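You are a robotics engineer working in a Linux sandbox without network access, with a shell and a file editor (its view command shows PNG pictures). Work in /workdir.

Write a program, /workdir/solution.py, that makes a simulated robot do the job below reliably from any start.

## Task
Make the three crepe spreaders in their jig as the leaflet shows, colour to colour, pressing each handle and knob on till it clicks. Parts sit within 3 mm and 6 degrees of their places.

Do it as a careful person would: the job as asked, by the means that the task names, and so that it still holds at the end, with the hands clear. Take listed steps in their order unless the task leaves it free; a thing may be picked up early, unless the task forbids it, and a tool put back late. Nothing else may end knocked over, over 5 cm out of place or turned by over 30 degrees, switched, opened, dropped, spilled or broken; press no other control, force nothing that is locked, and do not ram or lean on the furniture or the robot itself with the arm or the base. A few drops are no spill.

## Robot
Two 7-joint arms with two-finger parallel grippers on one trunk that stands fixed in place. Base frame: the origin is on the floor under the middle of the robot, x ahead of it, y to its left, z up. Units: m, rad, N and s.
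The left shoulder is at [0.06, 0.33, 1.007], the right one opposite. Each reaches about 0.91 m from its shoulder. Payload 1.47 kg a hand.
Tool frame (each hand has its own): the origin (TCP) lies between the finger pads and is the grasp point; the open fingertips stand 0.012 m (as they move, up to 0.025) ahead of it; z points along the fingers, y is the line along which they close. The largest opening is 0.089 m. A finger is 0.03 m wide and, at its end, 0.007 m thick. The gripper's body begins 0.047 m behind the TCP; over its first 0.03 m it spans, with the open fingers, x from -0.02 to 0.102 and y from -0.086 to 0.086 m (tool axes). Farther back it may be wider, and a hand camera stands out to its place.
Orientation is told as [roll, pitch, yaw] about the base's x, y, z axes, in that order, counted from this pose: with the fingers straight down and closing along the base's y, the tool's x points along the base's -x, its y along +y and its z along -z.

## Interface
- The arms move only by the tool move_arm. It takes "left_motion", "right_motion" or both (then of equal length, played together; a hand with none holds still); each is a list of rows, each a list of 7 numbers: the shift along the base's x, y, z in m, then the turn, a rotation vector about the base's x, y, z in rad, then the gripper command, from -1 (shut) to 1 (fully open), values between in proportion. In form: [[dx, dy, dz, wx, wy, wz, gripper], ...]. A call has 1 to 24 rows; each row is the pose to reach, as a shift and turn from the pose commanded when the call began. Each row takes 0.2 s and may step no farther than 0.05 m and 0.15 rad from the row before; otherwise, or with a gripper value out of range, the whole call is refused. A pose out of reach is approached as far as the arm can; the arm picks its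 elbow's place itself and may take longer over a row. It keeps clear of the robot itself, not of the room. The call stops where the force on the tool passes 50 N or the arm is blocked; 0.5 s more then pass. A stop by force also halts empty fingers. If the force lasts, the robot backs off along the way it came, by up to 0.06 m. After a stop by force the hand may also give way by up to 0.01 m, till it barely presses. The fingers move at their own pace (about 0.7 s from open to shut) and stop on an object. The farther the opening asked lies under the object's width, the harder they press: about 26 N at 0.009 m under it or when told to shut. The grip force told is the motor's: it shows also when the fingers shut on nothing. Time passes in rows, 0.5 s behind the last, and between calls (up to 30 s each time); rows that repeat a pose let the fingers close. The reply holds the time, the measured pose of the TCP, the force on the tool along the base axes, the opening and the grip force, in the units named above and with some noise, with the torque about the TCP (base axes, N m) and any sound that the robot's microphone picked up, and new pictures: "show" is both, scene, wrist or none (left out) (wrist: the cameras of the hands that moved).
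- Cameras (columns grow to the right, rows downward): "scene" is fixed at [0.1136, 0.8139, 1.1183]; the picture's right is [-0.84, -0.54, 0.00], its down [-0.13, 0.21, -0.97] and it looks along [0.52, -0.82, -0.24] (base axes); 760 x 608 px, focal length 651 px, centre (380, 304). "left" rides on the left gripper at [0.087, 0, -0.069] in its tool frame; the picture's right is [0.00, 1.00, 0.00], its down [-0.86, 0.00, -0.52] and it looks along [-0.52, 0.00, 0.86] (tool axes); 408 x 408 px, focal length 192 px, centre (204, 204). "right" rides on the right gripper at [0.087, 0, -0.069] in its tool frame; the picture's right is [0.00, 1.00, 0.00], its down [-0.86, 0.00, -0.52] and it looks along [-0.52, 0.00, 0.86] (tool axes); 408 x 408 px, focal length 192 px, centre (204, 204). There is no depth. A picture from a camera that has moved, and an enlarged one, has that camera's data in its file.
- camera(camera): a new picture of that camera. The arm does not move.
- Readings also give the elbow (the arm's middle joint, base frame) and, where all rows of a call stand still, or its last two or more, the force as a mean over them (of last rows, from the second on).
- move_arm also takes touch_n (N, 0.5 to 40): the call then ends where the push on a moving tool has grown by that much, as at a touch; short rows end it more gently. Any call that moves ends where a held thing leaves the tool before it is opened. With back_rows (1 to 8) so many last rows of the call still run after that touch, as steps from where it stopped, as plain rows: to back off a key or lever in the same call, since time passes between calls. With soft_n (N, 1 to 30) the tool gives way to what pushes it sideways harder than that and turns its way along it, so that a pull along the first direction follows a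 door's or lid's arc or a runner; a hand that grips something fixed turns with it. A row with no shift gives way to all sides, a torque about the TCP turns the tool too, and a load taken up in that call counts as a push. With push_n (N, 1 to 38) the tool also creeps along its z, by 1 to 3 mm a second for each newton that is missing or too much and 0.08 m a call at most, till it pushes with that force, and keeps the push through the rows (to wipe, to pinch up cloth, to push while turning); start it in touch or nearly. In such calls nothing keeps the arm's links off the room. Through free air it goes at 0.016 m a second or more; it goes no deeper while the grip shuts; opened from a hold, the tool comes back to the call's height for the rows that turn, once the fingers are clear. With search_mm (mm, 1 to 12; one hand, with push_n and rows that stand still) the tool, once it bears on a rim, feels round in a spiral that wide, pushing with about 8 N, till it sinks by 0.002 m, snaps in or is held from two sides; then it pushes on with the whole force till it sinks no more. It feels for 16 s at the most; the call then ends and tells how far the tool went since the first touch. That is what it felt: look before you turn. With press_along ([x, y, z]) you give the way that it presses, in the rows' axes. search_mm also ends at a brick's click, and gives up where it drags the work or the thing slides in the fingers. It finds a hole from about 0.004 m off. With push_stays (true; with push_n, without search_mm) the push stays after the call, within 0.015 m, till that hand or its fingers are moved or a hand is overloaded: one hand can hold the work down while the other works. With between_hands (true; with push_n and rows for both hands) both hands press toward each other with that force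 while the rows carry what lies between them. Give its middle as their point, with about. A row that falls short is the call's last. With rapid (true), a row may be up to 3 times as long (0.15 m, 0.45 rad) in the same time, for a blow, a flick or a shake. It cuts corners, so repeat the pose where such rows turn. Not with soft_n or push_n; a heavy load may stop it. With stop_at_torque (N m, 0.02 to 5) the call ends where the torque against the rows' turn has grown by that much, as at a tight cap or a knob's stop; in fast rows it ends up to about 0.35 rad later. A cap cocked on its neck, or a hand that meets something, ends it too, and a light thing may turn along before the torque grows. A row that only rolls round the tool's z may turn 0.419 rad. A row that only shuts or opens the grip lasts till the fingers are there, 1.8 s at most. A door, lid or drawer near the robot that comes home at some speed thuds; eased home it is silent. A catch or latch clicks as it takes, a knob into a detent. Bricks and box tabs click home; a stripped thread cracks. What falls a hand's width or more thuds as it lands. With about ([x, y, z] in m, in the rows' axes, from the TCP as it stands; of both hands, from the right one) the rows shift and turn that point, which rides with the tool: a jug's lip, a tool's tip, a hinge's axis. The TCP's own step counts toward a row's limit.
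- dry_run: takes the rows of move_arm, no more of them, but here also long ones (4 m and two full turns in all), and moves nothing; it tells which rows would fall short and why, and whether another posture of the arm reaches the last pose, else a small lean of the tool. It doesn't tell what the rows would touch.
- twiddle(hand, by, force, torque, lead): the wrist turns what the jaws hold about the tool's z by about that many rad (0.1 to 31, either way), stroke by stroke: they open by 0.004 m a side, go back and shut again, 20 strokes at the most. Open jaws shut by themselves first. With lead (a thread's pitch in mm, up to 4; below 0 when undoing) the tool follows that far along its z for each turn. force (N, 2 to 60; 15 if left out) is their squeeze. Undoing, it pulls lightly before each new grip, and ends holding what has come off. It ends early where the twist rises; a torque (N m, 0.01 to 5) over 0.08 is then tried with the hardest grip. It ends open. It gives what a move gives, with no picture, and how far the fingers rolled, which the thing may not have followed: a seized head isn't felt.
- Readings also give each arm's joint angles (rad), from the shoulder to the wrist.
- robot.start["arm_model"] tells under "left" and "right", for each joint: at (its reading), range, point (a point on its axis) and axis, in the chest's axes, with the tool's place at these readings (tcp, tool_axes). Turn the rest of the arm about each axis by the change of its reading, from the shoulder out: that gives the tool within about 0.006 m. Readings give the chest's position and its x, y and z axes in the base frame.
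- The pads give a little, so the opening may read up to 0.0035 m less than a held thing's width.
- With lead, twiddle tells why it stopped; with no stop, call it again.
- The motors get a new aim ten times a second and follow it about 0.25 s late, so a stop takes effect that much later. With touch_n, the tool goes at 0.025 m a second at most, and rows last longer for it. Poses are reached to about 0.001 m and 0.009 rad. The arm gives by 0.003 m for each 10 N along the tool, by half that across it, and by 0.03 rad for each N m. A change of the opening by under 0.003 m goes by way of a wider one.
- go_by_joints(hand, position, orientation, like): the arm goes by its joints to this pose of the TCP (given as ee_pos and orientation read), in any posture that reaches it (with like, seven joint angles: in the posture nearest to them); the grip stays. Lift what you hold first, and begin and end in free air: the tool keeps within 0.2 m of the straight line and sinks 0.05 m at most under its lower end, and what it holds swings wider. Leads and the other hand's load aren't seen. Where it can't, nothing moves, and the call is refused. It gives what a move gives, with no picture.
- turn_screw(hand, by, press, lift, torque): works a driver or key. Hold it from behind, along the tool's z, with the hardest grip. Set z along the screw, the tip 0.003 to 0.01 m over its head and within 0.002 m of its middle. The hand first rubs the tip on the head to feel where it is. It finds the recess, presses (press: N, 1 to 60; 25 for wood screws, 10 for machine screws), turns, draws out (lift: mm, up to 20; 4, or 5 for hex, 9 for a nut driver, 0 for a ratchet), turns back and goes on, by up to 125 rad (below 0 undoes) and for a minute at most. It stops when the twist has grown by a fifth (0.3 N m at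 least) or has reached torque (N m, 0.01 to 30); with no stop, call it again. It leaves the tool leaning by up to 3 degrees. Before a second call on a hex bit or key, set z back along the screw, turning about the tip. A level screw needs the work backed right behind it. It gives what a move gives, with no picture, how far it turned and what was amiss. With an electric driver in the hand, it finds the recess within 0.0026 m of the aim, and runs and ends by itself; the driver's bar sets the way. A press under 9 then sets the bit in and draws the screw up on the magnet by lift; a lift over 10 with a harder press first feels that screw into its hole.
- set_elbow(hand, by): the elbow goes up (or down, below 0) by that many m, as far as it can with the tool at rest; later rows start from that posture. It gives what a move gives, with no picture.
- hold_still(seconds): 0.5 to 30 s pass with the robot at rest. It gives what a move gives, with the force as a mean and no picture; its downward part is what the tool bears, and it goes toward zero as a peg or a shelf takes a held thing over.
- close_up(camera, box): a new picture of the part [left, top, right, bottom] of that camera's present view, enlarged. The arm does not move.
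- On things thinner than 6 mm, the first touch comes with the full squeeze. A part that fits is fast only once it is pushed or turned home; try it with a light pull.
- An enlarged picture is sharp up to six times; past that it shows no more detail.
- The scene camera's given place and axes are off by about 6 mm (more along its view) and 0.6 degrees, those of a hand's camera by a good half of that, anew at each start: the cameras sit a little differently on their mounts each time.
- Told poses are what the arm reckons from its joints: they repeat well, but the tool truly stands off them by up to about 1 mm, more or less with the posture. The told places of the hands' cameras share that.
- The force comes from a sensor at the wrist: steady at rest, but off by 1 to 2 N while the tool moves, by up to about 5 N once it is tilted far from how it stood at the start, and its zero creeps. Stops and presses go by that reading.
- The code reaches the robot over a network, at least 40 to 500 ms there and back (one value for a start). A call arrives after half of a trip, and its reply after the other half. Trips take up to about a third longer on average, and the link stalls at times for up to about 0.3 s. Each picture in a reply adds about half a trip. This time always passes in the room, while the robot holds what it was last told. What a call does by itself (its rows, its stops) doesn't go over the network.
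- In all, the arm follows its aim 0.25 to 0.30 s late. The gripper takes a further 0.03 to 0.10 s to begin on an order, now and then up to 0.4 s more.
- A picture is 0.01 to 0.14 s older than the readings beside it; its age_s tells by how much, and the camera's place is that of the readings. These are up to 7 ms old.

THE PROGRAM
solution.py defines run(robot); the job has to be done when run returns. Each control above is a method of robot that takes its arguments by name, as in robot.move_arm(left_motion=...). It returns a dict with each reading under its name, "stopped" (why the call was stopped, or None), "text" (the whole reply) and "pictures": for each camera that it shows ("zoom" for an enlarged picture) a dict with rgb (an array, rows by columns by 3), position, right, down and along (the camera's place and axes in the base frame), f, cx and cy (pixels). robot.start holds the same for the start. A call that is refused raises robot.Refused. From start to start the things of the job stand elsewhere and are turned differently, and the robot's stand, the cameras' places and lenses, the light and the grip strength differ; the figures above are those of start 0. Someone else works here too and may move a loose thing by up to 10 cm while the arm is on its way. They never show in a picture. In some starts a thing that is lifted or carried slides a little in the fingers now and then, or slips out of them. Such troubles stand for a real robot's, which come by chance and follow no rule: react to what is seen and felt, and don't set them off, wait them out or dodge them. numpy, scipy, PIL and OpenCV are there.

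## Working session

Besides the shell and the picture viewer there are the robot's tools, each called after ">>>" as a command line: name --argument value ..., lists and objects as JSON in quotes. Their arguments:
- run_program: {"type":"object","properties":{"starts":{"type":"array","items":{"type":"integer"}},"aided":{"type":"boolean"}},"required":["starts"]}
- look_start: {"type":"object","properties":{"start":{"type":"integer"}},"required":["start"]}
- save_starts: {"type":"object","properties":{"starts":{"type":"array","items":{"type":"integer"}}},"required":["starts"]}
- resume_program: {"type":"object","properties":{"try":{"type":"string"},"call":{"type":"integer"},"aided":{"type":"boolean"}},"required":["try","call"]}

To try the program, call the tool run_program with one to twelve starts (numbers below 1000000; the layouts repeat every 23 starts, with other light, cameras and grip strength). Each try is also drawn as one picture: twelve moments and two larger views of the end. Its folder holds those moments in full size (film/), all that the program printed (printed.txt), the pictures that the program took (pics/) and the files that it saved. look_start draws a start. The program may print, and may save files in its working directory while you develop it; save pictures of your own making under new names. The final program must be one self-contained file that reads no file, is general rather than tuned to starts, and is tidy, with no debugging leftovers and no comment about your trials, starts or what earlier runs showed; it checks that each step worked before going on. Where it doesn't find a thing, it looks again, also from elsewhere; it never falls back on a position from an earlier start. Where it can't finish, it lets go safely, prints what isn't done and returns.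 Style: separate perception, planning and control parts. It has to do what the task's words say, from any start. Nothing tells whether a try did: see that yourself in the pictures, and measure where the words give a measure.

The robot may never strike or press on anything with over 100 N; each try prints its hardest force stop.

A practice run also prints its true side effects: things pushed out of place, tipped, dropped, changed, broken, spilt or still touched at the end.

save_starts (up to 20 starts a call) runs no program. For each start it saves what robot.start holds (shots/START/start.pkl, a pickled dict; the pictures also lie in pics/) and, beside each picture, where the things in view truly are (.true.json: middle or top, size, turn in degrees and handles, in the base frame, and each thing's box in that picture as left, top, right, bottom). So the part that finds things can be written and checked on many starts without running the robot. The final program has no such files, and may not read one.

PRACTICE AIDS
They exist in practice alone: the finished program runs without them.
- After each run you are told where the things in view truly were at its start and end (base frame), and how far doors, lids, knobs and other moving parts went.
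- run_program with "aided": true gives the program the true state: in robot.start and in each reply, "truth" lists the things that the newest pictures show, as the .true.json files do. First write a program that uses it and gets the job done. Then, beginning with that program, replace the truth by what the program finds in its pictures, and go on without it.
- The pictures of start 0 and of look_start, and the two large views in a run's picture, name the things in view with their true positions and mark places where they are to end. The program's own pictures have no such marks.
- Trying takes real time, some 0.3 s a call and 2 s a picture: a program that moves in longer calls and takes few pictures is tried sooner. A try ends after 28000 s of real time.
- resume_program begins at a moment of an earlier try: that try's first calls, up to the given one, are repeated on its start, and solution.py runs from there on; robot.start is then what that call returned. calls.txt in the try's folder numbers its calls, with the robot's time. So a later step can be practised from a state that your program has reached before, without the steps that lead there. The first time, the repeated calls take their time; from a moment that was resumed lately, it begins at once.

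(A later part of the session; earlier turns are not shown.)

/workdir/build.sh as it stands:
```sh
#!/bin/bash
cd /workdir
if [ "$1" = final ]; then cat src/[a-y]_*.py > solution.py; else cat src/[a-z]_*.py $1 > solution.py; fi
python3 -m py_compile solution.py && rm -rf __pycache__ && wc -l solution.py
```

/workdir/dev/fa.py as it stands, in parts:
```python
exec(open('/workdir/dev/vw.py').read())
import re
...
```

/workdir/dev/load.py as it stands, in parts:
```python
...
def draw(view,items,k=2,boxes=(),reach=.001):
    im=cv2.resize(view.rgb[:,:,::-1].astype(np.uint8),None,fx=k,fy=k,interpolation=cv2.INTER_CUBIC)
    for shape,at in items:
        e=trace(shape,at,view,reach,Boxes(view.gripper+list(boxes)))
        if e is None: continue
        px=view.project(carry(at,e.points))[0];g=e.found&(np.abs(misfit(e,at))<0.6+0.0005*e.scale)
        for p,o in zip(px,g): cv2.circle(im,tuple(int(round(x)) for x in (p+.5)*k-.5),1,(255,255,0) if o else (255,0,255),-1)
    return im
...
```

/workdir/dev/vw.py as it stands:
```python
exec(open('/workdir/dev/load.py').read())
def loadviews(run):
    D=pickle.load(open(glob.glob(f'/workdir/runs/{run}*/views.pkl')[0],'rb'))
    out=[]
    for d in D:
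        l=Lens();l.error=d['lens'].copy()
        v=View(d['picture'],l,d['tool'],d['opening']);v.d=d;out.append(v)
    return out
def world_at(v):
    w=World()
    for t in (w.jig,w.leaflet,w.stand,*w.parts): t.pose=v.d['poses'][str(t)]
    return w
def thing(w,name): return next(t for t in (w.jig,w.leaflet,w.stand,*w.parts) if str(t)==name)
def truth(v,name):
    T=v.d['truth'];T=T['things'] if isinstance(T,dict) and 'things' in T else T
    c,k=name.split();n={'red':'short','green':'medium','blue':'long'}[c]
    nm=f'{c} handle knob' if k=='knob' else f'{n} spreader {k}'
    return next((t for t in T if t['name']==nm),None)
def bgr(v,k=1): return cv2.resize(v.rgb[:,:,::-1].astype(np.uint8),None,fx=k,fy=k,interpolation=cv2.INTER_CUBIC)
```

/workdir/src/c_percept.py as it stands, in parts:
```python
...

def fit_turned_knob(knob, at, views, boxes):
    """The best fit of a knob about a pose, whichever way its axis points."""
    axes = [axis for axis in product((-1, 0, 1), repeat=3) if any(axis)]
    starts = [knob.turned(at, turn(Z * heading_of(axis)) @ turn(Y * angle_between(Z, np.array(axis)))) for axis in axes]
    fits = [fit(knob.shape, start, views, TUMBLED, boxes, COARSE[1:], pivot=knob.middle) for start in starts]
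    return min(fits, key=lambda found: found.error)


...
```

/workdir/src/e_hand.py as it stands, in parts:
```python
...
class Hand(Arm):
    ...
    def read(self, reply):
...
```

```bash
cd /workdir && for r in runs/013*; do echo $r; grep -h -E "calibrate|leaflet|END|find_base|is_seated" $r/log.txt | sed -e 's/array(//g; s/  */ /g; s/p=\[[^]]*\] z=/z=/; s/TRUE c=\[[^]]*\]//' | cut -c1-150 | tail -22; done
```

```text
runs/013_start40
[ 157.3] find_base jig v[15] z=[ 0. -0.001 1. ] yaw=0.0 sup=0.91 pnt=0.91 n=167 e=0.31 (0.1s)
[ 173.0] is_seated red bar v[17] True (0.0s)
[ 198.3] find_base jig v[20] z=[ 0.002 -0. 1. ] yaw=-0.0 sup=0.97 pnt=0.96 n=173 e=0.24 (0.1s)
[ 210.6] is_seated green bar v[22] True (0.0s)
[ 233.6] find_base jig v[25] z=[0.002 0.001 1. ] yaw=0.0 sup=0.97 pnt=0.97 n=186 e=0.24 (0.1s)
[ 245.9] is_seated blue bar v[27] True (0.0s)
[ 277.4] find_base red bar v[30, 31] None  tilt=0 (0.0s)
[ 315.9] find_base green bar v[35, 36] z=[0.002 0. 1. ] yaw=-0.2 sup=1.00 pnt=0.98 n=33 e=0.13  tilt=0 err=[ 1.7 -0.2 -0.6] (0.1s)
[ 353.5] find_base blue bar v[40, 41] z=[0.002 0.001 1. ] yaw=-0.3 sup=1.00 pnt=0.85 n=12 e=0.08  tilt=0 err=[ 1.4 2.4 -0.7] (0.0s)
[ 396.5] find_base red handle v[46, 48] z=[-0.001 -0.001 1. ] yaw=0.1 sup=0.79 pnt=0.68 n=140 e=0.35  tilt=0 err=[ 1.6 0.4 -0.3] (0.1s)
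[ 435.7] find_base green handle v[54, 56] z=[0. 0.003 1. ] yaw=-0.1 sup=0.79 pnt=0.46 n=151 e=0.34  tilt=0 err=[ 0.2 1.4 -0.9] (0.1s)
[ 482.9] find_base blue handle v[62, 64] z=[ 0.002 -0.015 1. ] yaw=-0.3 sup=0.73 pnt=0.68 n=146 e=0.40  tilt=0 err=[ 2.4 0.5 -0.9] (0.1s)
[ 505.9] is_seated blue knob v[67] True (0.0s)
[ 505.9] is_seated green knob v[67] True (0.0s)
[ 505.9] is_seated red knob v[67] True (0.0s)
[ 505.9] is_seated blue handle v[67] True (0.0s)
[ 505.9] is_seated green handle v[67] True (0.0s)
[ 505.9] is_seated red handle v[67] True (0.0s)
[ 505.9] is_seated blue bar v[67] True (0.0s)
[ 505.9] is_seated green bar v[67] True (0.0s)
[ 505.9] is_seated red bar v[67] True (0.0s)
[ 508.8] END real 1104 cpu 50 views 68
runs/013_start41
[ 178.8] find_base jig v[20] z=[ 0.002 -0. 1. ] yaw=-0.1 sup=0.98 pnt=0.98 n=176 e=0.25 (0.1s)
[ 189.6] is_seated green bar v[22] True (0.0s)
[ 216.2] find_base jig v[25] z=[0.002 0.001 1. ] yaw=-0.0 sup=0.96 pnt=0.96 n=180 e=0.27 (0.1s)
[ 227.1] is_seated blue bar v[27] True (0.0s)
[ 254.8] find_base red bar v[30, 31] z=[ 0.001 -0.001 1. ] yaw=-0.1 sup=1.00 pnt=0.98 n=40 e=0.23  tilt=0 err=[-0.1 0.1 -0.3] (0.0s)
[ 297.7] find_base green bar v[35, 36] z=[ 0.002 -0. 1. ] yaw=-0.3 sup=1.00 pnt=0.94 n=31 e=0.13  tilt=0 err=[-0.7 -0. -1.1] (0.0s)
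[ 329.5] find_base blue bar v[40, 41] z=[0.002 0.001 1. ] yaw=-0.2 sup=0.97 pnt=0.82 n=32 e=0.22  tilt=0 err=[-0.1 0.9 -1.1] (0.0s)
[ 366.0] find_base red handle v[46, 48] z=[-0.001 -0.002 1. ] yaw=-0.1 sup=0.85 pnt=0.80 n=163 e=0.23  tilt=0 err=[-0.8 0.4 -0.4] (0.1s)
[ 431.6] find_base red handle v[60, 62] z=[0. 0.004 1. ] yaw=-0.2 sup=0.88 pnt=0.75 n=165 e=0.20  tilt=0 err=[-0.6 0.7 -0.6] (0.1s)
[ 477.2] find_base green handle v[68, 70] z=[ 0. -0.001 1. ] yaw=-0.4 sup=0.90 pnt=0.69 n=176 e=0.21  tilt=0 err=[-1.2 0.7 -1.2] (0.1s)
[ 520.5] find_base blue handle v[76, 78] z=[ 0.003 -0.003 1. ] yaw=-0.3 sup=0.90 pnt=0.97 n=178 e=0.24  tilt=0 err=[-0.9 0.9 -1.3] (0.0s)
[ 540.5] is_seated blue knob v[81] True (0.0s)
[ 540.5] is_seated green knob v[81] True (0.0s)
[ 540.5] is_seated red knob v[81] True (0.0s)
[ 540.5] is_seated blue handle v[81] False (0.0s)
[ 540.5] is_seated green handle v[81] True (0.0s)
[ 540.5] is_seated red handle v[81] True (0.0s)
[ 540.5] is_seated blue bar v[81] True (0.0s)
[ 540.5] is_seated green bar v[81] True (0.0s)
[ 540.5] is_seated red bar v[81] True (0.0s)
[ 546.5] is_seated blue handle v[82] True (0.0s)
[ 551.7] END real 1246 cpu 64 views 83
runs/013_start42
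[ 214.7] is_seated red bar v[21] True (0.0s)
[ 274.0] find_base jig v[27] z=[ 0.002 -0.003 1. ] yaw=0.1 sup=0.86 pnt=0.85 n=154 e=0.36 (0.1s)
[ 284.7] is_seated green bar v[29] True (0.0s)
[ 305.7] find_base jig v[32] z=[ 0.002 -0.003 1. ] yaw=0.2 sup=0.92 pnt=0.92 n=168 e=0.41 (0.1s)
[ 316.4] is_seated blue bar v[34] True (0.0s)
[ 373.3] find_base red bar v[39, 40] z=[ 0. -0.002 1. ] yaw=-0.1 sup=1.00 pnt=0.97 n=30 e=0.13  tilt=0 err=[ 0.3 0.5 -0.3] (0.0s)
[ 415.7] find_base green bar v[44, 45] z=[ 0.002 -0.003 1. ] yaw=-0.2 sup=1.00 pnt=0.85 n=13 e=0.29  tilt=0 err=[-1. 0.9 -1.1] (0.0s)
[ 448.6] find_base blue bar v[49, 50] None  tilt=0 (0.0s)
[ 531.3] find_base red handle v[62, 64] None  tilt=0 (0.0s)
[ 575.4] find_base green handle v[70, 72] z=[ 0.001 -0.001 1. ] yaw=-0.3 sup=0.75 pnt=0.57 n=145 e=0.33  tilt=0 err=[-0.7 0.7 -1.3] (0.1s)
[ 612.7] find_base blue handle v[78, 80] z=[0.005 0.007 1. ] yaw=0.2 sup=0.91 pnt=0.74 n=106 e=0.20  tilt=0 err=[-1.1 1.2 -1. ] (0.1s)
[ 631.5] is_seated blue knob v[83] True (0.0s)
[ 631.5] is_seated green knob v[83] True (0.0s)
[ 631.5] is_seated red knob v[83] True (0.0s)
[ 631.5] is_seated blue handle v[83] False (0.0s)
[ 631.5] is_seated green handle v[83] True (0.0s)
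[ 631.5] is_seated red handle v[83] True (0.0s)
[ 631.5] is_seated blue bar v[83] True (0.0s)
[ 631.5] is_seated green bar v[83] True (0.0s)
[ 631.5] is_seated red bar v[83] True (0.0s)
[ 637.7] is_seated blue handle v[84] True (0.0s)
[ 642.7] END real 1333 cpu 95 views 85
runs/013_start43
[ 185.2] find_base jig v[20] z=[ 0.002 -0.001 1. ] yaw=0.0 sup=0.96 pnt=0.95 n=175 e=0.25 (0.1s)
[ 199.3] is_seated green bar v[22] True (0.0s)
[ 221.1] find_base jig v[25] z=[ 0.004 -0.002 1. ] yaw=0.2 sup=0.97 pnt=0.97 n=181 e=0.25 (0.1s)
[ 241.3] is_seated blue bar v[27] True (0.0s)
[ 332.5] find_base red bar v[35, 36] z=[ 0. -0.001 1. ] yaw=-0.1 sup=1.00 pnt=0.85 n=31 e=0.04  tilt=0 err=[-1.2 -1.2 -0.5] (0.0s)
[ 365.6] find_base green bar v[40, 41] z=[ 0.002 -0.001 1. ] yaw=-0.7 sup=1.00 pnt=0.97 n=21 e=0.18  tilt=0 err=[-0.1 -0.3 -0.8] (0.0s)
[ 401.7] find_base blue bar v[45, 46] z=[ 0.004 -0.002 1. ] yaw=0.2 sup=1.00 pnt=0.85 n=14 e=0.07  tilt=0 err=[ 0.6 -0.5 -0.9] (0.0s)
[ 480.8] find_base red handle v[58, 60] z=[-0.001 -0.001 1. ] yaw=-0.1 sup=0.83 pnt=0.68 n=25 e=0.27  tilt=0 err=[-0. -0.1 -0.5] (0.0s)
[ 523.3] find_base green handle v[66, 68] z=[0.001 0.001 1. ] yaw=-0.7 sup=0.81 pnt=0.52 n=153 e=0.32  tilt=0 err=[-0.1 -0.7 -1.1] (0.1s)
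[ 566.5] find_base blue handle v[74, 76] z=[ 0.003 -0.004 1. ] yaw=0.2 sup=0.93 pnt=0.68 n=97 e=0.18  tilt=0 err=[-0.1 0.4 -1. ] (0.0s)
[ 587.0] is_seated blue knob v[79] True (0.0s)
[ 587.0] is_seated green knob v[79] True (0.0s)
[ 587.0] is_seated red knob v[79] True (0.0s)
[ 587.0] is_seated blue handle v[79] False (0.0s)
[ 587.0] is_seated green handle v[79] False (0.0s)
[ 587.0] is_seated red handle v[79] True (0.0s)
[ 587.0] is_seated blue bar v[79] True (0.0s)
[ 587.0] is_seated green bar v[79] True (0.0s)
[ 587.0] is_seated red bar v[79] True (0.0s)
[ 593.4] is_seated blue handle v[80] True (0.0s)
[ 593.4] is_seated green handle v[80] True (0.0s)
[ 598.4] END real 1238 cpu 61 views 81
```

```bash
cd /workdir && ./build.sh
```

```text
1998 solution.py
```

>>> run_program --starts '[44,45,46,47,48,49,50,51,52,53,54,55]' --aided true

```text
start 44: the program ran to its end; ended at 588 s after 284 calls; force stops 0; side effects: none; picture: runs/014_start44/film.png
truly, at the start (base frame, m): short spreader bar middle [0.578, 0.501, 0.75], turned -48.0 degrees; medium spreader bar middle [0.532, 0.303, 0.75], turned 44.0 degrees; long spreader bar middle [0.648, 0.327, 0.75], turned 5.0 degrees; short spreader handle middle [0.731, -0.268, 0.821], turned -99.0 degrees; red handle knob middle [0.657, -0.286, 0.755], turned 82.0 degrees; medium spreader handle middle [0.746, -0.169, 0.831], turned -99.0 degrees; green handle knob middle [0.407, -0.154, 0.755], turned 148.0 degrees; long spreader handle middle [0.738, -0.218, 0.841], turned -99.0 degrees; blue handle knob middle [0.536, -0.345, 0.755], turned -157.0 degrees; handle stand middle [0.738, -0.218, 0.751], turned -99.0 degrees
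truly, at the end (base frame, m): short spreader bar middle [0.641, 0.161, 0.762], turned -90.0 degrees; medium spreader bar middle [0.641, 0.075, 0.762], turned -90.0 degrees; long spreader bar middle [0.641, -0.01, 0.762], turned 90.0 degrees; short spreader handle middle [0.641, 0.161, 0.831], turned -70.0 degrees; red handle knob middle [0.641, 0.161, 0.907], turned 82.0 degrees; medium spreader handle middle [0.641, 0.075, 0.841], turned -70.0 degrees; green handle knob middle [0.641, 0.075, 0.927], turned 133.0 degrees; long spreader handle middle [0.641, -0.01, 0.851], turned -98.0 degrees; blue handle knob middle [0.641, -0.01, 0.947], turned -157.0 degrees; handle stand middle [0.738, -0.218, 0.751], turned -99.0 degrees
[204] green bar: the fingers missed it
[588] All three spreaders are made.

start 45: the program ran to its end; ended at 512 s after 268 calls; force stops 0; side effects: none; picture: runs/014_start45/film.png
truly, at the start (base frame, m): short spreader bar middle [0.622, 0.257, 0.75], turned 50.0 degrees; medium spreader bar middle [0.467, 0.23, 0.75], turned 165.0 degrees; long spreader bar middle [0.702, 0.442, 0.75], turned 109.0 degrees; short spreader handle middle [0.664, -0.287, 0.821], turned -71.0 degrees; red handle knob middle [0.439, -0.258, 0.755], turned 28.0 degrees; medium spreader handle middle [0.631, -0.193, 0.831], turned -71.0 degrees; green handle knob middle [0.842, -0.173, 0.755], turned -111.0 degrees; long spreader handle middle [0.647, -0.24, 0.841], turned -71.0 degrees; blue handle knob middle [0.613, -0.389, 0.755], turned -10.0 degrees; handle stand middle [0.647, -0.24, 0.751], turned -71.0 degrees
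truly, at the end (base frame, m): short spreader bar middle [0.64, 0.11, 0.762], turned 90.0 degrees; medium spreader bar middle [0.641, 0.025, 0.762], turned 90.0 degrees; long spreader bar middle [0.639, -0.059, 0.762], turned 90.0 degrees; short spreader handle middle [0.64, 0.11, 0.831], turned -71.0 degrees; red handle knob middle [0.64, 0.11, 0.907], turned 27.0 degrees; medium spreader handle middle [0.641, 0.025, 0.841], turned -33.0 degrees; green handle knob middle [0.641, 0.025, 0.927], turned -111.0 degrees; long spreader handle middle [0.639, -0.059, 0.851], turned -72.0 degrees; blue handle knob middle [0.639, -0.059, 0.947], turned -9.0 degrees; handle stand middle [0.647, -0.239, 0.751], turned -71.0 degrees
[512] All three spreaders are made.

start 46: the program ran to its end; ended at 965 s after 517 calls; force stops 0; side effects: none; picture: runs/014_start46/film.png
truly, at the start (base frame, m): short spreader bar middle [0.768, 0.23, 0.75], turned -173.0 degrees; medium spreader bar middle [0.446, 0.106, 0.75], turned -25.0 degrees; long spreader bar middle [0.665, 0.173, 0.75], turned -39.0 degrees; short spreader handle middle [0.616, -0.428, 0.821], turned -98.0 degrees; red handle knob middle [0.52, -0.382, 0.755], turned 130.0 degrees; medium spreader handle middle [0.631, -0.329, 0.831], turned -98.0 degrees; green handle knob middle [0.658, -0.505, 0.755], turned -175.0 degrees; long spreader handle middle [0.624, -0.378, 0.841], turned -98.0 degrees; blue handle knob middle [0.448, -0.226, 0.755], turned 148.0 degrees
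truly, at the end (base frame, m): short spreader bar middle [0.641, 0.01, 0.762], turned -90.0 degrees; medium spreader bar middle [0.641, -0.074, 0.762], turned -90.0 degrees; long spreader bar middle [0.641, -0.16, 0.762], turned -90.0 degrees; short spreader handle middle [0.641, 0.01, 0.831], turned -99.0 degrees; red handle knob middle [0.641, 0.01, 0.907], turned 145.0 degrees; medium spreader handle middle [0.641, -0.074, 0.841], turned -68.0 degrees; green handle knob middle [0.641, -0.074, 0.927], turned 59.0 degrees; long spreader handle middle [0.641, -0.16, 0.851], turned -99.0 degrees; blue handle knob middle [0.641, -0.16, 0.947], turned 40.0 degrees; handle stand middle [0.624, -0.38, 0.751], turned -98.0 degrees
[449] green knob: it isn't seen in the fingers
[503] green knob: it slipped out
[541] green knob: the fingers met something
[578] green knob: the fingers met something
[610] green knob: the fingers met something
[636] blue knob: it slipped out
[676] blue knob: it can't be fitted as it is held
[780] green knob: it isn't seen in the fingers
[828] green knob: it isn't seen in the fingers
[880] green knob: it slipped out
[965] All three spreaders are made.

start 47: the program ran to its end; ended at 1074 s after 583 calls; force stops 0; side effects: none; picture: runs/014_start47/film.png
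truly, at the start (base frame, m): short spreader bar middle [0.684, 0.269, 0.75], turned -163.0 degrees; medium spreader bar middle [0.461, 0.087, 0.75], turned 136.0 degrees; long spreader bar middle [0.586, 0.25, 0.75], turned -29.0 degrees; short spreader handle middle [0.681, -0.431, 0.821], turned -103.0 degrees; red handle knob middle [0.593, -0.431, 0.755], turned -4.0 degrees; medium spreader handle middle [0.704, -0.333, 0.831], turned -103.0 degrees; green handle knob middle [0.788, -0.358, 0.755], turned 28.0 degrees; long spreader handle middle [0.693, -0.382, 0.841], turned -103.0 degrees; blue handle knob middle [0.726, -0.513, 0.755], turned -143.0 degrees; handle stand middle [0.693, -0.382, 0.751], turned -103.0 degrees
truly, at the end (base frame, m): short spreader bar middle [0.639, 0.011, 0.762], turned -90.0 degrees; medium spreader bar middle [0.641, -0.075, 0.762], turned 90.0 degrees; long spreader bar middle [0.64, -0.16, 0.762], turned -90.0 degrees; short spreader handle middle [0.639, 0.011, 0.831], turned -102.0 degrees; red handle knob middle [0.639, 0.011, 0.907], turned 11.0 degrees; medium spreader handle middle [0.641, -0.075, 0.841], turned -78.0 degrees; green handle knob middle [0.641, -0.075, 0.927], turned 33.0 degrees; long spreader handle middle [0.64, -0.16, 0.851], turned -105.0 degrees; blue handle knob middle [0.64, -0.16, 0.947], turned -126.0 degrees; handle stand middle [0.693, -0.382, 0.751], turned -103.0 degrees
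[229] blue bar: it slipped out
[764] blue bar: it slipped out
[1074] All three spreaders are made.

start 48: the program ran to its end; ended at 746 s after 337 calls; force stops 0; side effects: none; picture: runs/014_start48/film.png
truly, at the start (base frame, m): short spreader bar middle [0.416, 0.223, 0.75], turned -158.0 degrees; medium spreader bar middle [0.529, 0.136, 0.75], turned 152.0 degrees; long spreader bar middle [0.684, 0.219, 0.75], turned -48.0 degrees; short spreader handle middle [0.706, -0.326, 0.821], turned -58.0 degrees; red handle knob middle [0.524, -0.27, 0.755], turned -98.0 degrees; medium spreader handle middle [0.653, -0.241, 0.831], turned -58.0 degrees; green handle knob middle [0.863, -0.309, 0.755], turned 131.0 degrees; long spreader handle middle [0.679, -0.283, 0.841], turned -58.0 degrees; blue handle knob middle [0.393, -0.391, 0.755], turned 173.0 degrees; handle stand middle [0.679, -0.283, 0.751], turned -58.0 degrees
truly, at the end (base frame, m): short spreader bar middle [0.639, 0.061, 0.762], turned 90.0 degrees; medium spreader bar middle [0.641, -0.025, 0.762], turned 90.0 degrees; long spreader bar middle [0.64, -0.11, 0.762], turned -90.0 degrees; short spreader handle middle [0.639, 0.061, 0.831], turned -57.0 degrees; red handle knob middle [0.639, 0.061, 0.907], turned -98.0 degrees; medium spreader handle middle [0.641, -0.025, 0.841], turned -20.0 degrees; green handle knob middle [0.641, -0.025, 0.927], turned -118.0 degrees; long spreader handle middle [0.64, -0.11, 0.851], turned -55.0 degrees; blue handle knob middle [0.64, -0.11, 0.947], turned 145.0 degrees; handle stand middle [0.679, -0.282, 0.751], turned -57.0 degrees
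[498] green knob: it isn't seen in the fingers
[746] Not done: green handle

start 49: the program ran to its end; ended at 537 s after 273 calls; force stops 0; side effects: none; picture: runs/014_start49/film.png
truly, at the start (base frame, m): short spreader bar middle [0.746, 0.383, 0.75], turned -9.0 degrees; medium spreader bar middle [0.403, 0.126, 0.75], turned 20.0 degrees; long spreader bar middle [0.67, 0.388, 0.75], turned -17.0 degrees; short spreader handle middle [0.731, -0.277, 0.821], turned -92.0 degrees; red handle knob middle [0.435, -0.045, 0.755], turned 138.0 degrees; medium spreader handle middle [0.735, -0.177, 0.831], turned -92.0 degrees; green handle knob middle [0.581, -0.143, 0.755], turned -154.0 degrees; long spreader handle middle [0.733, -0.227, 0.841], turned -92.0 degrees; blue handle knob middle [0.612, -0.251, 0.755], turned -139.0 degrees
truly, at the end (base frame, m): short spreader bar middle [0.64, 0.16, 0.762], turned -90.0 degrees; medium spreader bar middle [0.639, 0.075, 0.762], turned -90.0 degrees; long spreader bar middle [0.64, -0.01, 0.762], turned -90.0 degrees; short spreader handle middle [0.64, 0.16, 0.831], turned -63.0 degrees; red handle knob middle [0.64, 0.16, 0.907], turned 107.0 degrees; medium spreader handle middle [0.639, 0.075, 0.841], turned -60.0 degrees; green handle knob middle [0.639, 0.075, 0.927], turned -170.0 degrees; long spreader handle middle [0.64, -0.01, 0.851], turned -72.0 degrees; blue handle knob middle [0.64, -0.01, 0.947], turned -139.0 degrees; handle stand middle [0.733, -0.226, 0.751], turned -93.0 degrees
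[537] Not done: green handle

start 50: the program ran to its end; ended at 663 s after 284 calls; force stops 0; side effects: none; picture: runs/014_start50/film.png
truly, at the start (base frame, m): short spreader bar middle [0.741, 0.338, 0.75], turned 9.0 degrees; medium spreader bar middle [0.63, 0.395, 0.75], turned -23.0 degrees; long spreader bar middle [0.548, 0.212, 0.75], turned 94.0 degrees; short spreader handle middle [0.821, -0.263, 0.821], turned -59.0 degrees; red handle knob middle [0.605, -0.151, 0.755], turned -52.0 degrees; medium spreader handle middle [0.77, -0.177, 0.831], turned -59.0 degrees; green handle knob middle [0.677, -0.338, 0.755], turned 101.0 degrees; long spreader handle middle [0.795, -0.22, 0.841], turned -59.0 degrees; blue handle knob middle [0.481, 0.076, 0.755], turned 53.0 degrees; handle stand middle [0.795, -0.22, 0.751], turned -59.0 degrees
truly, at the end (base frame, m): short spreader bar middle [0.641, 0.111, 0.762], turned 90.0 degrees; medium spreader bar middle [0.64, 0.025, 0.762], turned -90.0 degrees; long spreader bar middle [0.641, -0.059, 0.762], turned 90.0 degrees; short spreader handle middle [0.641, 0.111, 0.831], turned -60.0 degrees; red handle knob middle [0.641, 0.111, 0.907], turned -48.0 degrees; medium spreader handle middle [0.64, 0.025, 0.841], turned -45.0 degrees; green handle knob middle [0.64, 0.025, 0.927], turned 101.0 degrees; long spreader handle middle [0.641, -0.059, 0.851], turned -63.0 degrees; blue handle knob middle [0.641, -0.059, 0.947], turned 88.0 degrees
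[662] All three spreaders are made.

start 51: the program ran to its end; ended at 1399 s after 724 calls; force stops 0; side effects: none; picture: runs/014_start51/film.png
truly, at the start (base frame, m): short spreader bar middle [0.552, 0.449, 0.75], turned -44.0 degrees; medium spreader bar middle [0.461, 0.214, 0.75], turned -13.0 degrees; long spreader bar middle [0.672, 0.415, 0.75], turned -178.0 degrees; short spreader handle middle [0.719, -0.186, 0.821], turned -129.0 degrees; red handle knob middle [0.716, -0.361, 0.755], turned 51.0 degrees; medium spreader handle middle [0.782, -0.108, 0.831], turned -129.0 degrees; green handle knob middle [0.546, -0.16, 0.755], turned -106.0 degrees; long spreader handle middle [0.75, -0.147, 0.841], turned -129.0 degrees; blue handle knob middle [0.482, -0.178, 0.755], turned -2.0 degrees; spreader leaflet middle [0.842, 0.372, 0.873], turned -80.0 degrees; handle stand middle [0.75, -0.147, 0.751], turned -129.0 degrees
truly, at the end (base frame, m): short spreader bar middle [0.639, 0.161, 0.762], turned -90.0 degrees; medium spreader bar middle [0.64, 0.075, 0.762], turned -90.0 degrees; long spreader bar middle [0.64, -0.01, 0.762], turned 90.0 degrees; short spreader handle middle [0.639, 0.161, 0.831], turned -118.0 degrees; red handle knob middle [0.639, 0.161, 0.907], turned 51.0 degrees; medium spreader handle middle [0.64, 0.075, 0.841], turned -68.0 degrees; green handle knob middle [0.445, 0.114, 0.753], turned -90.0 degrees; long spreader handle middle [0.64, -0.01, 0.851], turned -143.0 degrees; blue handle knob middle [0.64, -0.01, 0.947], turned 6.0 degrees; spreader leaflet middle [0.842, 0.372, 0.873], turned -80.0 degrees
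[504] green knob: it can't be fitted as it is held
[558] green knob: it isn't seen in the fingers
[665] green knob: it isn't seen in the fingers
[726] green knob: it isn't seen in the fingers
[777] green knob: it isn't seen in the fingers
[808] blue knob: the fingers missed it
[904] green knob: it isn't seen in the fingers
[955] green knob: it isn't seen in the fingers
[1009] green knob: it isn't seen in the fingers
[1063] green knob: it isn't seen in the fingers
[1119] green knob: it isn't seen in the fingers
[1168] green knob: it isn't seen in the fingers
[1213] green knob: it isn't seen in the fingers
[1257] green knob: it isn't seen in the fingers
[1302] green knob: it isn't seen in the fingers
[1354] green knob: it isn't seen in the fingers
[1399] Not done: red handle, blue handle, green knob

start 52: the program ran to its end; ended at 588 s after 258 calls; force stops 0; side effects: none; picture: runs/014_start52/film.png
truly, at the start (base frame, m): short spreader bar middle [0.708, 0.181, 0.75], turned -109.0 degrees; medium spreader bar middle [0.587, 0.305, 0.75], turned 36.0 degrees; long spreader bar middle [0.515, 0.12, 0.75], turned -41.0 degrees; short spreader handle middle [0.732, -0.422, 0.821], turned -62.0 degrees; red handle knob middle [0.485, -0.434, 0.755], turned 112.0 degrees; medium spreader handle middle [0.685, -0.333, 0.831], turned -62.0 degrees; green handle knob middle [0.527, -0.49, 0.755], turned 77.0 degrees; long spreader handle middle [0.709, -0.378, 0.841], turned -62.0 degrees; blue handle knob middle [0.797, -0.141, 0.755], turned -40.0 degrees; spreader leaflet middle [0.924, 0.222, 0.873], turned -89.0 degrees
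truly, at the end (base frame, m): short spreader bar middle [0.64, 0.011, 0.762], turned -90.0 degrees; medium spreader bar middle [0.64, -0.074, 0.762], turned 90.0 degrees; long spreader bar middle [0.641, -0.16, 0.762], turned -90.0 degrees; short spreader handle middle [0.64, 0.011, 0.831], turned -62.0 degrees; red handle knob middle [0.64, 0.011, 0.907], turned 156.0 degrees; medium spreader handle middle [0.64, -0.074, 0.841], turned -36.0 degrees; long spreader handle middle [0.641, -0.16, 0.851], turned -44.0 degrees; blue handle knob middle [0.641, -0.16, 0.947], turned -26.0 degrees; handle stand middle [0.709, -0.379, 0.751], turned -62.0 degrees
[588] All three spreaders are made.

start 53: the program ran to its end; ended at 899 s after 408 calls; force stops 0; side effects: none; picture: runs/014_start53/film.png
truly, at the start (base frame, m): short spreader bar middle [0.577, 0.225, 0.75], turned 0.0 degrees; medium spreader bar middle [0.489, 0.353, 0.75], turned -13.0 degrees; long spreader bar middle [0.67, 0.363, 0.75], turned 166.0 degrees; short spreader handle middle [0.79, -0.301, 0.821], turned -112.0 degrees; red handle knob middle [0.546, -0.159, 0.755], turned 169.0 degrees; medium spreader handle middle [0.827, -0.208, 0.831], turned -112.0 degrees; green handle knob middle [0.483, -0.052, 0.755], turned -38.0 degrees; long spreader handle middle [0.809, -0.254, 0.841], turned -112.0 degrees; blue handle knob middle [0.713, -0.41, 0.755], turned -72.0 degrees; handle stand middle [0.809, -0.254, 0.751], turned -112.0 degrees
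truly, at the end (base frame, m): short spreader bar middle [0.619, 0.291, 0.75], turned 87.0 degrees; medium spreader bar middle [0.641, 0.025, 0.762], turned -90.0 degrees; long spreader bar middle [0.64, -0.06, 0.762], turned 90.0 degrees; short spreader handle middle [0.79, -0.301, 0.821], turned -112.0 degrees; red handle knob middle [0.546, -0.159, 0.755], turned 169.0 degrees; medium spreader handle middle [0.827, -0.208, 0.831], turned -112.0 degrees; green handle knob middle [0.483, -0.052, 0.755], turned -38.0 degrees; long spreader handle middle [0.809, -0.254, 0.841], turned -112.0 degrees; blue handle knob middle [0.713, -0.41, 0.755], turned -72.0 degrees
[189] red bar: it slipped out
[236] red bar: it slipped out
[435] red bar: it wasn't found
[740] red bar: it wasn't found
[899] Not done: red bar, red handle, green handle, blue handle, red knob, green knob, blue knob

start 54: the program ran to its end; ended at 631 s after 287 calls; force stops 0; side effects: none; picture: runs/014_start54/film.png
truly, at the start (base frame, m): short spreader bar middle [0.619, 0.356, 0.75], turned 13.0 degrees; medium spreader bar middle [0.441, -0.008, 0.75], turned 155.0 degrees; long spreader bar middle [0.386, 0.225, 0.75], turned -169.0 degrees; short spreader handle middle [0.653, -0.276, 0.821], turned -95.0 degrees; red handle knob middle [0.493, -0.318, 0.755], turned -173.0 degrees; medium spreader handle middle [0.663, -0.176, 0.831], turned -95.0 degrees; green handle knob middle [0.792, -0.021, 0.755], turned -33.0 degrees; long spreader handle middle [0.658, -0.226, 0.841], turned -95.0 degrees; blue handle knob middle [0.466, -0.152, 0.755], turned 37.0 degrees; handle stand middle [0.658, -0.226, 0.751], turned -95.0 degrees
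truly, at the end (base frame, m): short spreader bar middle [0.641, 0.161, 0.762], turned 90.0 degrees; medium spreader bar middle [0.641, 0.075, 0.762], turned 90.0 degrees; long spreader bar middle [0.64, -0.01, 0.762], turned 90.0 degrees; short spreader handle middle [0.641, 0.161, 0.831], turned -67.0 degrees; red handle knob middle [0.641, 0.161, 0.907], turned -127.0 degrees; medium spreader handle middle [0.641, 0.075, 0.841], turned -50.0 degrees; green handle knob middle [0.641, 0.075, 0.927], turned -46.0 degrees; long spreader handle middle [0.64, -0.01, 0.851], turned -69.0 degrees; blue handle knob middle [0.64, -0.01, 0.947], turned 8.0 degrees; handle stand middle [0.658, -0.223, 0.751], turned -96.0 degrees
[275] blue bar: the fingers met something
[631] All three spreaders are made.

start 55: the program ran to its end; ended at 698 s after 273 calls; force stops 0; side effects: none; picture: runs/014_start55/film.png
truly, at the start (base frame, m): short spreader bar middle [0.734, 0.35, 0.75], turned 5.0 degrees; medium spreader bar middle [0.425, 0.076, 0.75], turned -54.0 degrees; long spreader bar middle [0.587, 0.296, 0.75], turned -99.0 degrees; short spreader handle middle [0.755, -0.26, 0.821], turned -58.0 degrees; red handle knob middle [0.494, -0.43, 0.755], turned -7.0 degrees; medium spreader handle middle [0.701, -0.176, 0.831], turned -58.0 degrees; green handle knob middle [0.489, -0.138, 0.755], turned 45.0 degrees; long spreader handle middle [0.728, -0.218, 0.841], turned -58.0 degrees; blue handle knob middle [0.799, 0.062, 0.755], turned -180.0 degrees; handle stand middle [0.728, -0.218, 0.751], turned -58.0 degrees; spreader leaflet middle [0.921, 0.35, 0.873], turned -91.0 degrees
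truly, at the end (base frame, m): short spreader bar middle [0.797, 0.414, 0.75], turned 8.0 degrees; medium spreader bar middle [0.641, 0.025, 0.762], turned -90.0 degrees; long spreader bar middle [0.64, -0.061, 0.762], turned -90.0 degrees; short spreader handle middle [0.755, -0.26, 0.821], turned -58.0 degrees; red handle knob middle [0.494, -0.43, 0.755], turned -7.0 degrees; medium spreader handle middle [0.701, -0.176, 0.831], turned -58.0 degrees; green handle knob middle [0.489, -0.138, 0.755], turned 45.0 degrees; long spreader handle middle [0.728, -0.218, 0.841], turned -58.0 degrees; blue handle knob middle [0.799, 0.062, 0.755], turned -180.0 degrees
[232] red bar: the fingers missed it
[252] red bar: no grasp was found
[279] red bar: no grasp was found
[305] red bar: no grasp was found
[330] red bar: no grasp was found
[441] red bar: no grasp was found
[467] red bar: no grasp was found
[495] red bar: no grasp was found
[523] red bar: no grasp was found
[550] red bar: no grasp was found
[576] red bar: no grasp was found
[601] red bar: no grasp was found
[627] red bar: no grasp was found
[653] red bar: no grasp was found
[678] red bar: no grasp was found
[698] Not done: red bar, red handle, green handle, blue handle, red knob, green knob, blue knob
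```

```bash
cd /workdir; for r in 46 48 51; do echo == $r; grep -E "find_held (green|blue) knob|fit_turned_knob|PRINT" runs/014_start$r/log.txt | sed -e 's/array(//g; s/  */ /g; s/p=\[[^]]*\] z=/z=/; s/yaw=[^ ]*//; s/fit_turned_knob/ftk/' | cut -c1-170 | head -24; done
```

```text
== 46
[ 407.6] ftk red knob v[50] z=[ 0.014 -0.02 1. ]  sup=0.94 pnt=0.94 n=115 e=0.16 TRUE c=[0.519, -0.383, 0.794] tilt=0 err=[-1. -1.7 0.5] (0.7s)
[ 421.9] ftk red knob v[55] z=[ 0.067 0. -0.998]  sup=0.80 pnt=0.79 n=97 e=0.39 TRUE c=[0.641, 0.01, 0.922] tilt=2 err=[-1.2 -0.6 -3.2] (0.6s)
[ 449.4] ftk green knob v[58] z=[ 0.168 -0.19 0.967]  sup=0.56 pnt=0.55 n=65 e=0.52 TRUE c=[0.658, -0.506, 0.795] tilt=0 err=[-1.6 -0.7 0.3] (0.7s)
[ 449.4] find_held green knob v[58] None TRUE c=[0.658, -0.506, 0.795] tilt=0 (0.8s)
[ 449.4] PRINT green knob: it isn't seen in the fingers
[ 469.5] ftk green knob v[60] z=[ 0.003 -0.123 0.992]  sup=1.00 pnt=1.00 n=101 e=0.07 TRUE c=[0.682, -0.426, 0.755] tilt=0 err=[-1.4 -0.5 0.2] (0.8s)
[ 478.0] ftk green knob v[62] z=[-0.015 0.03 -0.999]  sup=0.98 pnt=0.98 n=146 e=0.14 TRUE c=[0.682, -0.426, 0.755] tilt=0 err=[-1.6 -1.1 -1.1] (1.2s)
[ 478.0] ftk green knob v[60, 62] z=[ 0.017 -0.005 1. ]  sup=0.99 pnt=0.99 n=246 e=0.14 TRUE c=[0.682, -0.426, 0.755] tilt=0 err=[-1.5 -1. -0.8] (0.9s)
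[ 495.9] ftk green knob v[65] z=[ 0.16 -0.189 0.969]  sup=0.65 pnt=0.64 n=73 e=0.46 TRUE c=[0.68, -0.427, 0.794] tilt=1 err=[-0.6 -0.3 -2.5] (0.4s)
[ 495.9] find_held green knob v[65] z=[ 0.008 -0.005 1. ]  sup=0.59 pnt=0.59 n=78 e=0.55 TRUE c=[0.68, -0.427, 0.794] tilt=1 err=[-0.5 -0.9 -2.8] (0.5s)
[ 503.3] PRINT green knob: it slipped out
[ 511.3] ftk green knob v[67] z=[ 0.592 0.793 -0.144]  sup=1.00 pnt=1.00 n=114 e=0.08 TRUE c=[0.508, -0.165, 0.753] tilt=97 err=[ 0.3 -1.1 2.7] (0.5s)
[ 519.3] ftk green knob v[69] z=[ 0.591 0.797 -0.123]  sup=1.00 pnt=1.00 n=160 e=0.05 TRUE c=[0.508, -0.165, 0.753] tilt=97 err=[-0.8 -0.7 0.1] (0.8s)
[ 519.3] ftk green knob v[67, 69] z=[ 0.595 0.796 -0.112]  sup=1.00 pnt=1.00 n=273 e=0.12 TRUE c=[0.508, -0.165, 0.753] tilt=97 err=[-0.8 -0.9 -1. ] (1.2s)
[ 541.4] PRINT green knob: the fingers met something
[ 550.2] ftk green knob v[72] z=[ 0.588 0.801 -0.11 ]  sup=1.00 pnt=1.00 n=119 e=0.13 TRUE c=[0.508, -0.165, 0.753] tilt=97 err=[0.1 0.1 1.9] (1.0s)
[ 559.1] ftk green knob v[74] z=[ 0.6 0.791 -0.122]  sup=1.00 pnt=1.00 n=160 e=0.08 TRUE c=[0.508, -0.165, 0.753] tilt=97 err=[-0.1 -0.6 -0.2] (0.7s)
[ 559.1] ftk green knob v[72, 74] z=[ 0.599 0.794 -0.104]  sup=0.99 pnt=0.99 n=276 e=0.30 TRUE c=[0.508, -0.165, 0.753] tilt=97 err=[ 0. -0.5 -0.5] (1.1s)
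[ 578.0] PRINT green knob: the fingers met something
[ 585.0] ftk green knob v[77] z=[ 0.598 0.792 -0.123]  sup=1.00 pnt=1.00 n=116 e=0.08 TRUE c=[0.508, -0.165, 0.753] tilt=97 err=[-0.5 -0.7 0.8] (0.5s)
[ 593.5] ftk green knob v[79] z=[ 0.592 0.796 -0.123]  sup=1.00 pnt=1.00 n=160 e=0.05 TRUE c=[0.508, -0.165, 0.753] tilt=97 err=[-0.5 -0.6 0. ] (0.7s)
[ 593.5] ftk green knob v[77, 79] z=[ 0.595 0.793 -0.127]  sup=1.00 pnt=1.00 n=276 e=0.11 TRUE c=[0.508, -0.165, 0.753] tilt=97 err=[-0.6 -0.6 0.3] (1.0s)
[ 610.1] PRINT green knob: the fingers met something
[ 628.3] ftk blue knob v[83] z=[-0.017 0.02 -1. ]  sup=0.75 pnt=0.74 n=94 e=0.37 TRUE c=[0.447, -0.227, 0.794] tilt=0 err=[ 0.2 -0.2 -2.1] (0.7s)
== 48
[ 449.1] ftk red knob v[50] z=[0.16 0.065 0.985]  sup=0.90 pnt=0.90 n=114 e=0.31 TRUE c=[0.64, 0.061, 0.923] tilt=1 err=[1. 2.7 3.3] (1.7s)
[ 481.0] ftk green knob v[53] z=[-0.134 -0.034 0.99 ]  sup=0.88 pnt=0.88 n=110 e=0.30 TRUE c=[0.862, -0.309, 0.795] tilt=0 err=[ 0.1 2.2 -4.9] (0.7s)
[ 481.0] find_held green knob v[53] z=[-0.023 -0. 1. ]  sup=0.84 pnt=0.84 n=107 e=0.32 TRUE c=[0.862, -0.309, 0.795] tilt=0 err=[ 0.8 2.3 -1.8] (0.8s)
[ 491.9] ftk green knob v[55] z=[-0.007 0.02 1. ]  sup=0.73 pnt=0.72 n=93 e=0.36 TRUE c=[0.6, 0.014, 0.956] tilt=2 err=[ 0.6 1.7 -1.6] (0.9s)
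[ 491.9] find_held green knob v[55] z=[0.003 0. 1. ]  sup=0.70 pnt=0.70 n=89 e=0.35 TRUE c=[0.6, 0.014, 0.956] tilt=2 err=[ 0.6 1.8 -1.4] (0.9s)
[ 498.2] ftk green knob v[58] z=[-0.049 -0.002 -0.999]  sup=0.53 pnt=0.52 n=68 e=0.56 TRUE c=[0.642, -0.025, 0.942] tilt=2 err=[-0.1 1.1 -1.9] (1.6s)
[ 498.2] find_held green knob v[58] None TRUE c=[0.642, -0.025, 0.942] tilt=2 (1.7s)
[ 498.2] PRINT green knob: it isn't seen in the fingers
[ 524.0] ftk green knob v[60] z=[ 0.037 -0.021 -0.999]  sup=1.00 pnt=1.00 n=102 e=0.17 TRUE c=[0.441, -0.136, 0.755] tilt=0 err=[-0.8 0.8 -5.8] (0.4s)
[ 534.3] ftk green knob v[62] z=[ 0.015 -0.02 1. ]  sup=1.00 pnt=1.00 n=154 e=0.10 TRUE c=[0.441, -0.136, 0.755] tilt=0 err=[ 0. 1.1 -1.6] (0.7s)
[ 534.3] ftk green knob v[60, 62] z=[-0.01 -0.021 -1. ]  sup=1.00 pnt=1.00 n=258 e=0.16 TRUE c=[0.441, -0.136, 0.755] tilt=0 err=[-0.1 1.2 -2.2] (1.2s)
[ 563.1] ftk green knob v[65] z=[ 0.158 -0.232 -0.96 ]  sup=0.66 pnt=0.65 n=84 e=0.43 TRUE c=[0.441, -0.136, 0.794] tilt=0 err=[ 0.9 -2.4 -4.2] (1.3s)
[ 563.1] find_held green knob v[65] z=[-0.011 -0.056 -0.998]  sup=0.60 pnt=0.60 n=79 e=0.53 TRUE c=[0.441, -0.136, 0.794] tilt=0 err=[ 0.2 -1.5 -4.1] (1.4s)
[ 589.2] ftk green knob v[67] z=[-0.778 -0.628 0.019]  sup=1.00 pnt=1.00 n=115 e=0.13 TRUE c=[0.434, -0.134, 0.753] tilt=97 err=[0.2 0.1 1.8] (1.0s)
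[ 601.3] ftk green knob v[69] z=[-0.766 -0.63 -0.122]  sup=0.99 pnt=0.99 n=158 e=0.10 TRUE c=[0.434, -0.134, 0.753] tilt=97 err=[-0.1 0.1 -0.5] (0.7s)
[ 601.3] ftk green knob v[67, 69] z=[-0.768 -0.628 -0.128]  sup=1.00 pnt=1.00 n=275 e=0.14 TRUE c=[0.434, -0.134, 0.753] tilt=97 err=[-0. -0.1 -0.8] (1.1s)
[ 624.9] ftk green knob v[72] z=[-0.76 -0.644 -0.089]  sup=0.84 pnt=0.84 n=97 e=0.28 TRUE c=[0.433, -0.135, 0.793] tilt=96 err=[ 0.6 0.3 -0.7] (0.7s)
[ 624.9] find_held green knob v[72] z=[-0.767 -0.631 -0.117]  sup=0.84 pnt=0.84 n=98 e=0.32 TRUE c=[0.433, -0.135, 0.793] tilt=96 err=[ 1. 0.7 -1.1] (0.8s)
[ 636.1] ftk green knob v[74] z=[-0.829 -0.036 0.557]  sup=0.53 pnt=0.53 n=65 e=0.57 TRUE c=[0.6, 0.016, 0.954] tilt=1 err=[-0.5 0.4 2.7] (0.7s)
[ 636.1] find_held green knob v[74] z=[-0.015 0.005 1. ]  sup=0.56 pnt=0.56 n=66 e=0.51 TRUE c=[0.6, 0.016, 0.954] tilt=1 err=[ 0.9 0.4 -0.4] (0.8s)
[ 642.5] ftk green knob v[77] z=[ 0.067 -0.012 -0.998]  sup=0.57 pnt=0.57 n=74 e=0.49 TRUE c=[0.642, -0.025, 0.941] tilt=1 err=[ 1.1 -0. -2.3] (0.7s)
[ 642.5] find_held green knob v[77] z=[0.002 0.004 1. ]  sup=0.56 pnt=0.55 n=74 e=0.52 TRUE c=[0.642, -0.025, 0.941] tilt=1 err=[ 0.8 0. -0.2] (0.7s)
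[ 677.3] find_held blue knob v[80] z=[-0.019 -0.009 1. ]  sup=0.89 pnt=0.88 n=110 e=0.19 TRUE c=[0.392, -0.39, 0.794] tilt=1 err=[ 0.6 2. -0.4] (0.1s)
[ 687.7] find_held blue knob v[82] z=[-0.008 -0.001 1. ]  sup=0.86 pnt=0.86 n=108 e=0.18 TRUE c=[0.601, -0.07, 0.975] tilt=1 err=[-0.1 1.1 -0.9] (0.1s)
== 51
[ 451.9] ftk red knob v[50] z=[0.03 0.131 0.991]  sup=0.95 pnt=0.94 n=123 e=0.19 TRUE c=[0.716, -0.362, 0.795] tilt=0 err=[-0.8 -0.5 -1.8] (0.6s)
[ 464.1] ftk red knob v[52] z=[ 0.187 -0.135 0.973]  sup=0.99 pnt=0.99 n=116 e=0.14 TRUE c=[0.605, 0.2, 0.937] tilt=0 err=[-1. 0.6 -2. ] (1.0s)
[ 468.9] ftk red knob v[55] z=[-0.017 0.136 0.991]  sup=0.96 pnt=0.96 n=130 e=0.24 TRUE c=[0.638, 0.161, 0.923] tilt=0 err=[-0.2 -0.9 -0.6] (0.8s)
[ 503.5] ftk green knob v[58] z=[-0.466 -0.059 -0.883]  sup=0.84 pnt=0.83 n=108 e=0.28 TRUE c=[0.546, -0.16, 0.794] tilt=0 err=[-2.7 -0.3 -4.2] (0.7s)
[ 503.5] find_held green knob v[58] z=[-0.018 -0.004 1. ]  sup=0.82 pnt=0.82 n=102 e=0.29 TRUE c=[0.546, -0.16, 0.794] tilt=0 err=[-1.2 -0.1 -1.7] (0.8s)
[ 503.5] PRINT green knob: it can't be fitted as it is held
[ 525.3] ftk green knob v[60] z=[ 0.02 0.037 -0.999]  sup=0.99 pnt=0.99 n=103 e=0.14 TRUE c=[0.594, -0.154, 0.755] tilt=0 err=[-1. -0.5 0.2] (0.5s)
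[ 533.7] ftk green knob v[62] z=[-0.004 -0.017 -1. ]  sup=0.92 pnt=0.92 n=142 e=0.23 TRUE c=[0.594, -0.154, 0.755] tilt=0 err=[-1.5 -1.4 -3.8] (0.7s)
[ 533.7] ftk green knob v[60, 62] z=[-0.024 -0.033 -0.999]  sup=0.94 pnt=0.94 n=245 e=0.28 TRUE c=[0.594, -0.154, 0.755] tilt=0 err=[-1.5 -0.6 -0.9] (1.2s)
[ 558.0] ftk green knob v[65] z=[0.015 0.033 0.999]  sup=0.61 pnt=0.61 n=78 e=0.47 TRUE c=[0.593, -0.155, 0.793] tilt=0 err=[-1. -0.8 0.2] (0.7s)
[ 558.0] find_held green knob v[65] None TRUE c=[0.593, -0.155, 0.793] tilt=0 (0.7s)
[ 558.0] PRINT green knob: it isn't seen in the fingers
[ 592.1] ftk green knob v[67] z=[-0.832 0.55 -0.069]  sup=0.98 pnt=0.98 n=115 e=0.17 TRUE c=[0.434, -0.258, 0.753] tilt=97 err=[ 0.1 -0.6 1.2] (0.4s)
[ 600.1] ftk green knob v[69] z=[-0.835 0.542 -0.093]  sup=1.00 pnt=1.00 n=160 e=0.11 TRUE c=[0.434, -0.258, 0.753] tilt=97 err=[-0.3 -0.8 -0.1] (0.7s)
[ 600.1] ftk green knob v[67, 69] z=[-0.833 0.544 -0.103]  sup=1.00 pnt=1.00 n=277 e=0.20 TRUE c=[0.434, -0.258, 0.753] tilt=97 err=[-0.4 -0.6 -0.9] (1.0s)
[ 634.2] ftk green knob v[72] z=[-0.82 0.549 -0.162]  sup=0.61 pnt=0.61 n=76 e=0.46 TRUE c=[0.434, -0.259, 0.793] tilt=98 err=[-1. -0.9 0. ] (0.7s)
[ 634.2] find_held green knob v[72] z=[-0.825 0.55 -0.132]  sup=0.65 pnt=0.65 n=82 e=0.47 TRUE c=[0.434, -0.259, 0.793] tilt=98 err=[-0.8 -1.2 -0.2] (0.8s)
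[ 665.2] ftk green knob v[74] z=[-0.367 0.93 0.036]  sup=0.55 pnt=0.55 n=51 e=0.61 TRUE c=[0.6, 0.113, 0.954] tilt=0 err=[ 6.9 -0.7 -10.6] (0.7s)
[ 665.2] find_held green knob v[74] None TRUE c=[0.6, 0.113, 0.954] tilt=0 (0.8s)
[ 665.2] PRINT green knob: it isn't seen in the fingers
[ 688.1] ftk green knob v[76] z=[ 1. -0.03 0.003]  sup=1.00 pnt=1.00 n=117 e=0.14 TRUE c=[0.444, 0.115, 0.753] tilt=97 err=[-1.2 -0.2 1.6] (0.6s)
[ 698.1] ftk green knob v[78] z=[ 0.994 -0.005 -0.111]  sup=1.00 pnt=1.00 n=160 e=0.09 TRUE c=[0.444, 0.115, 0.753] tilt=97 err=[-1. -0.5 -0.5] (0.6s)
[ 698.1] ftk green knob v[76, 78] z=[ 0.998 -0.024 -0.052]  sup=0.96 pnt=0.96 n=266 e=0.25 TRUE c=[0.444, 0.115, 0.753] tilt=97 err=[-1.1 -0.3 -0.7] (1.2s)
[ 717.7] ftk green knob v[81] z=[ 0.999 -0.007 0.045]  sup=0.71 pnt=0.71 n=90 e=0.43 TRUE c=[0.444, 0.115, 0.793] tilt=96 err=[-0.3 -0.9 1.1] (0.7s)
```

```bash
cd /workdir && export OMP_NUM_THREADS=1 OPENBLAS_NUM_THREADS=1 && cat > /tmp/t1.py <<'E'
exec(open('/workdir/dev/vw.py').read())
ims=[]
for run,idx in (('014_start46',(58,65)),('014_start48',(58,65)),('014_start51',(58,65,74,81))):
  V=loadviews(run)
  for i in idx:
    v=V[i];w=world_at(v);k=thing(w,v.d['part']);g=v.tool@v.d['hold']
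    im=draw(v,[(k.shape,g)],408/v.rgb.shape[0]);cv2.putText(im,f'{run[-2:]}:{i}',(5,20),0,.7,(0,255,255),2);ims.append(im)
cv2.imwrite('/tmp/a.png',np.vstack([np.hstack(ims[:4]),np.hstack(ims[4:])]))
E
python3 /tmp/t1.py
```

```text
(no output)
```

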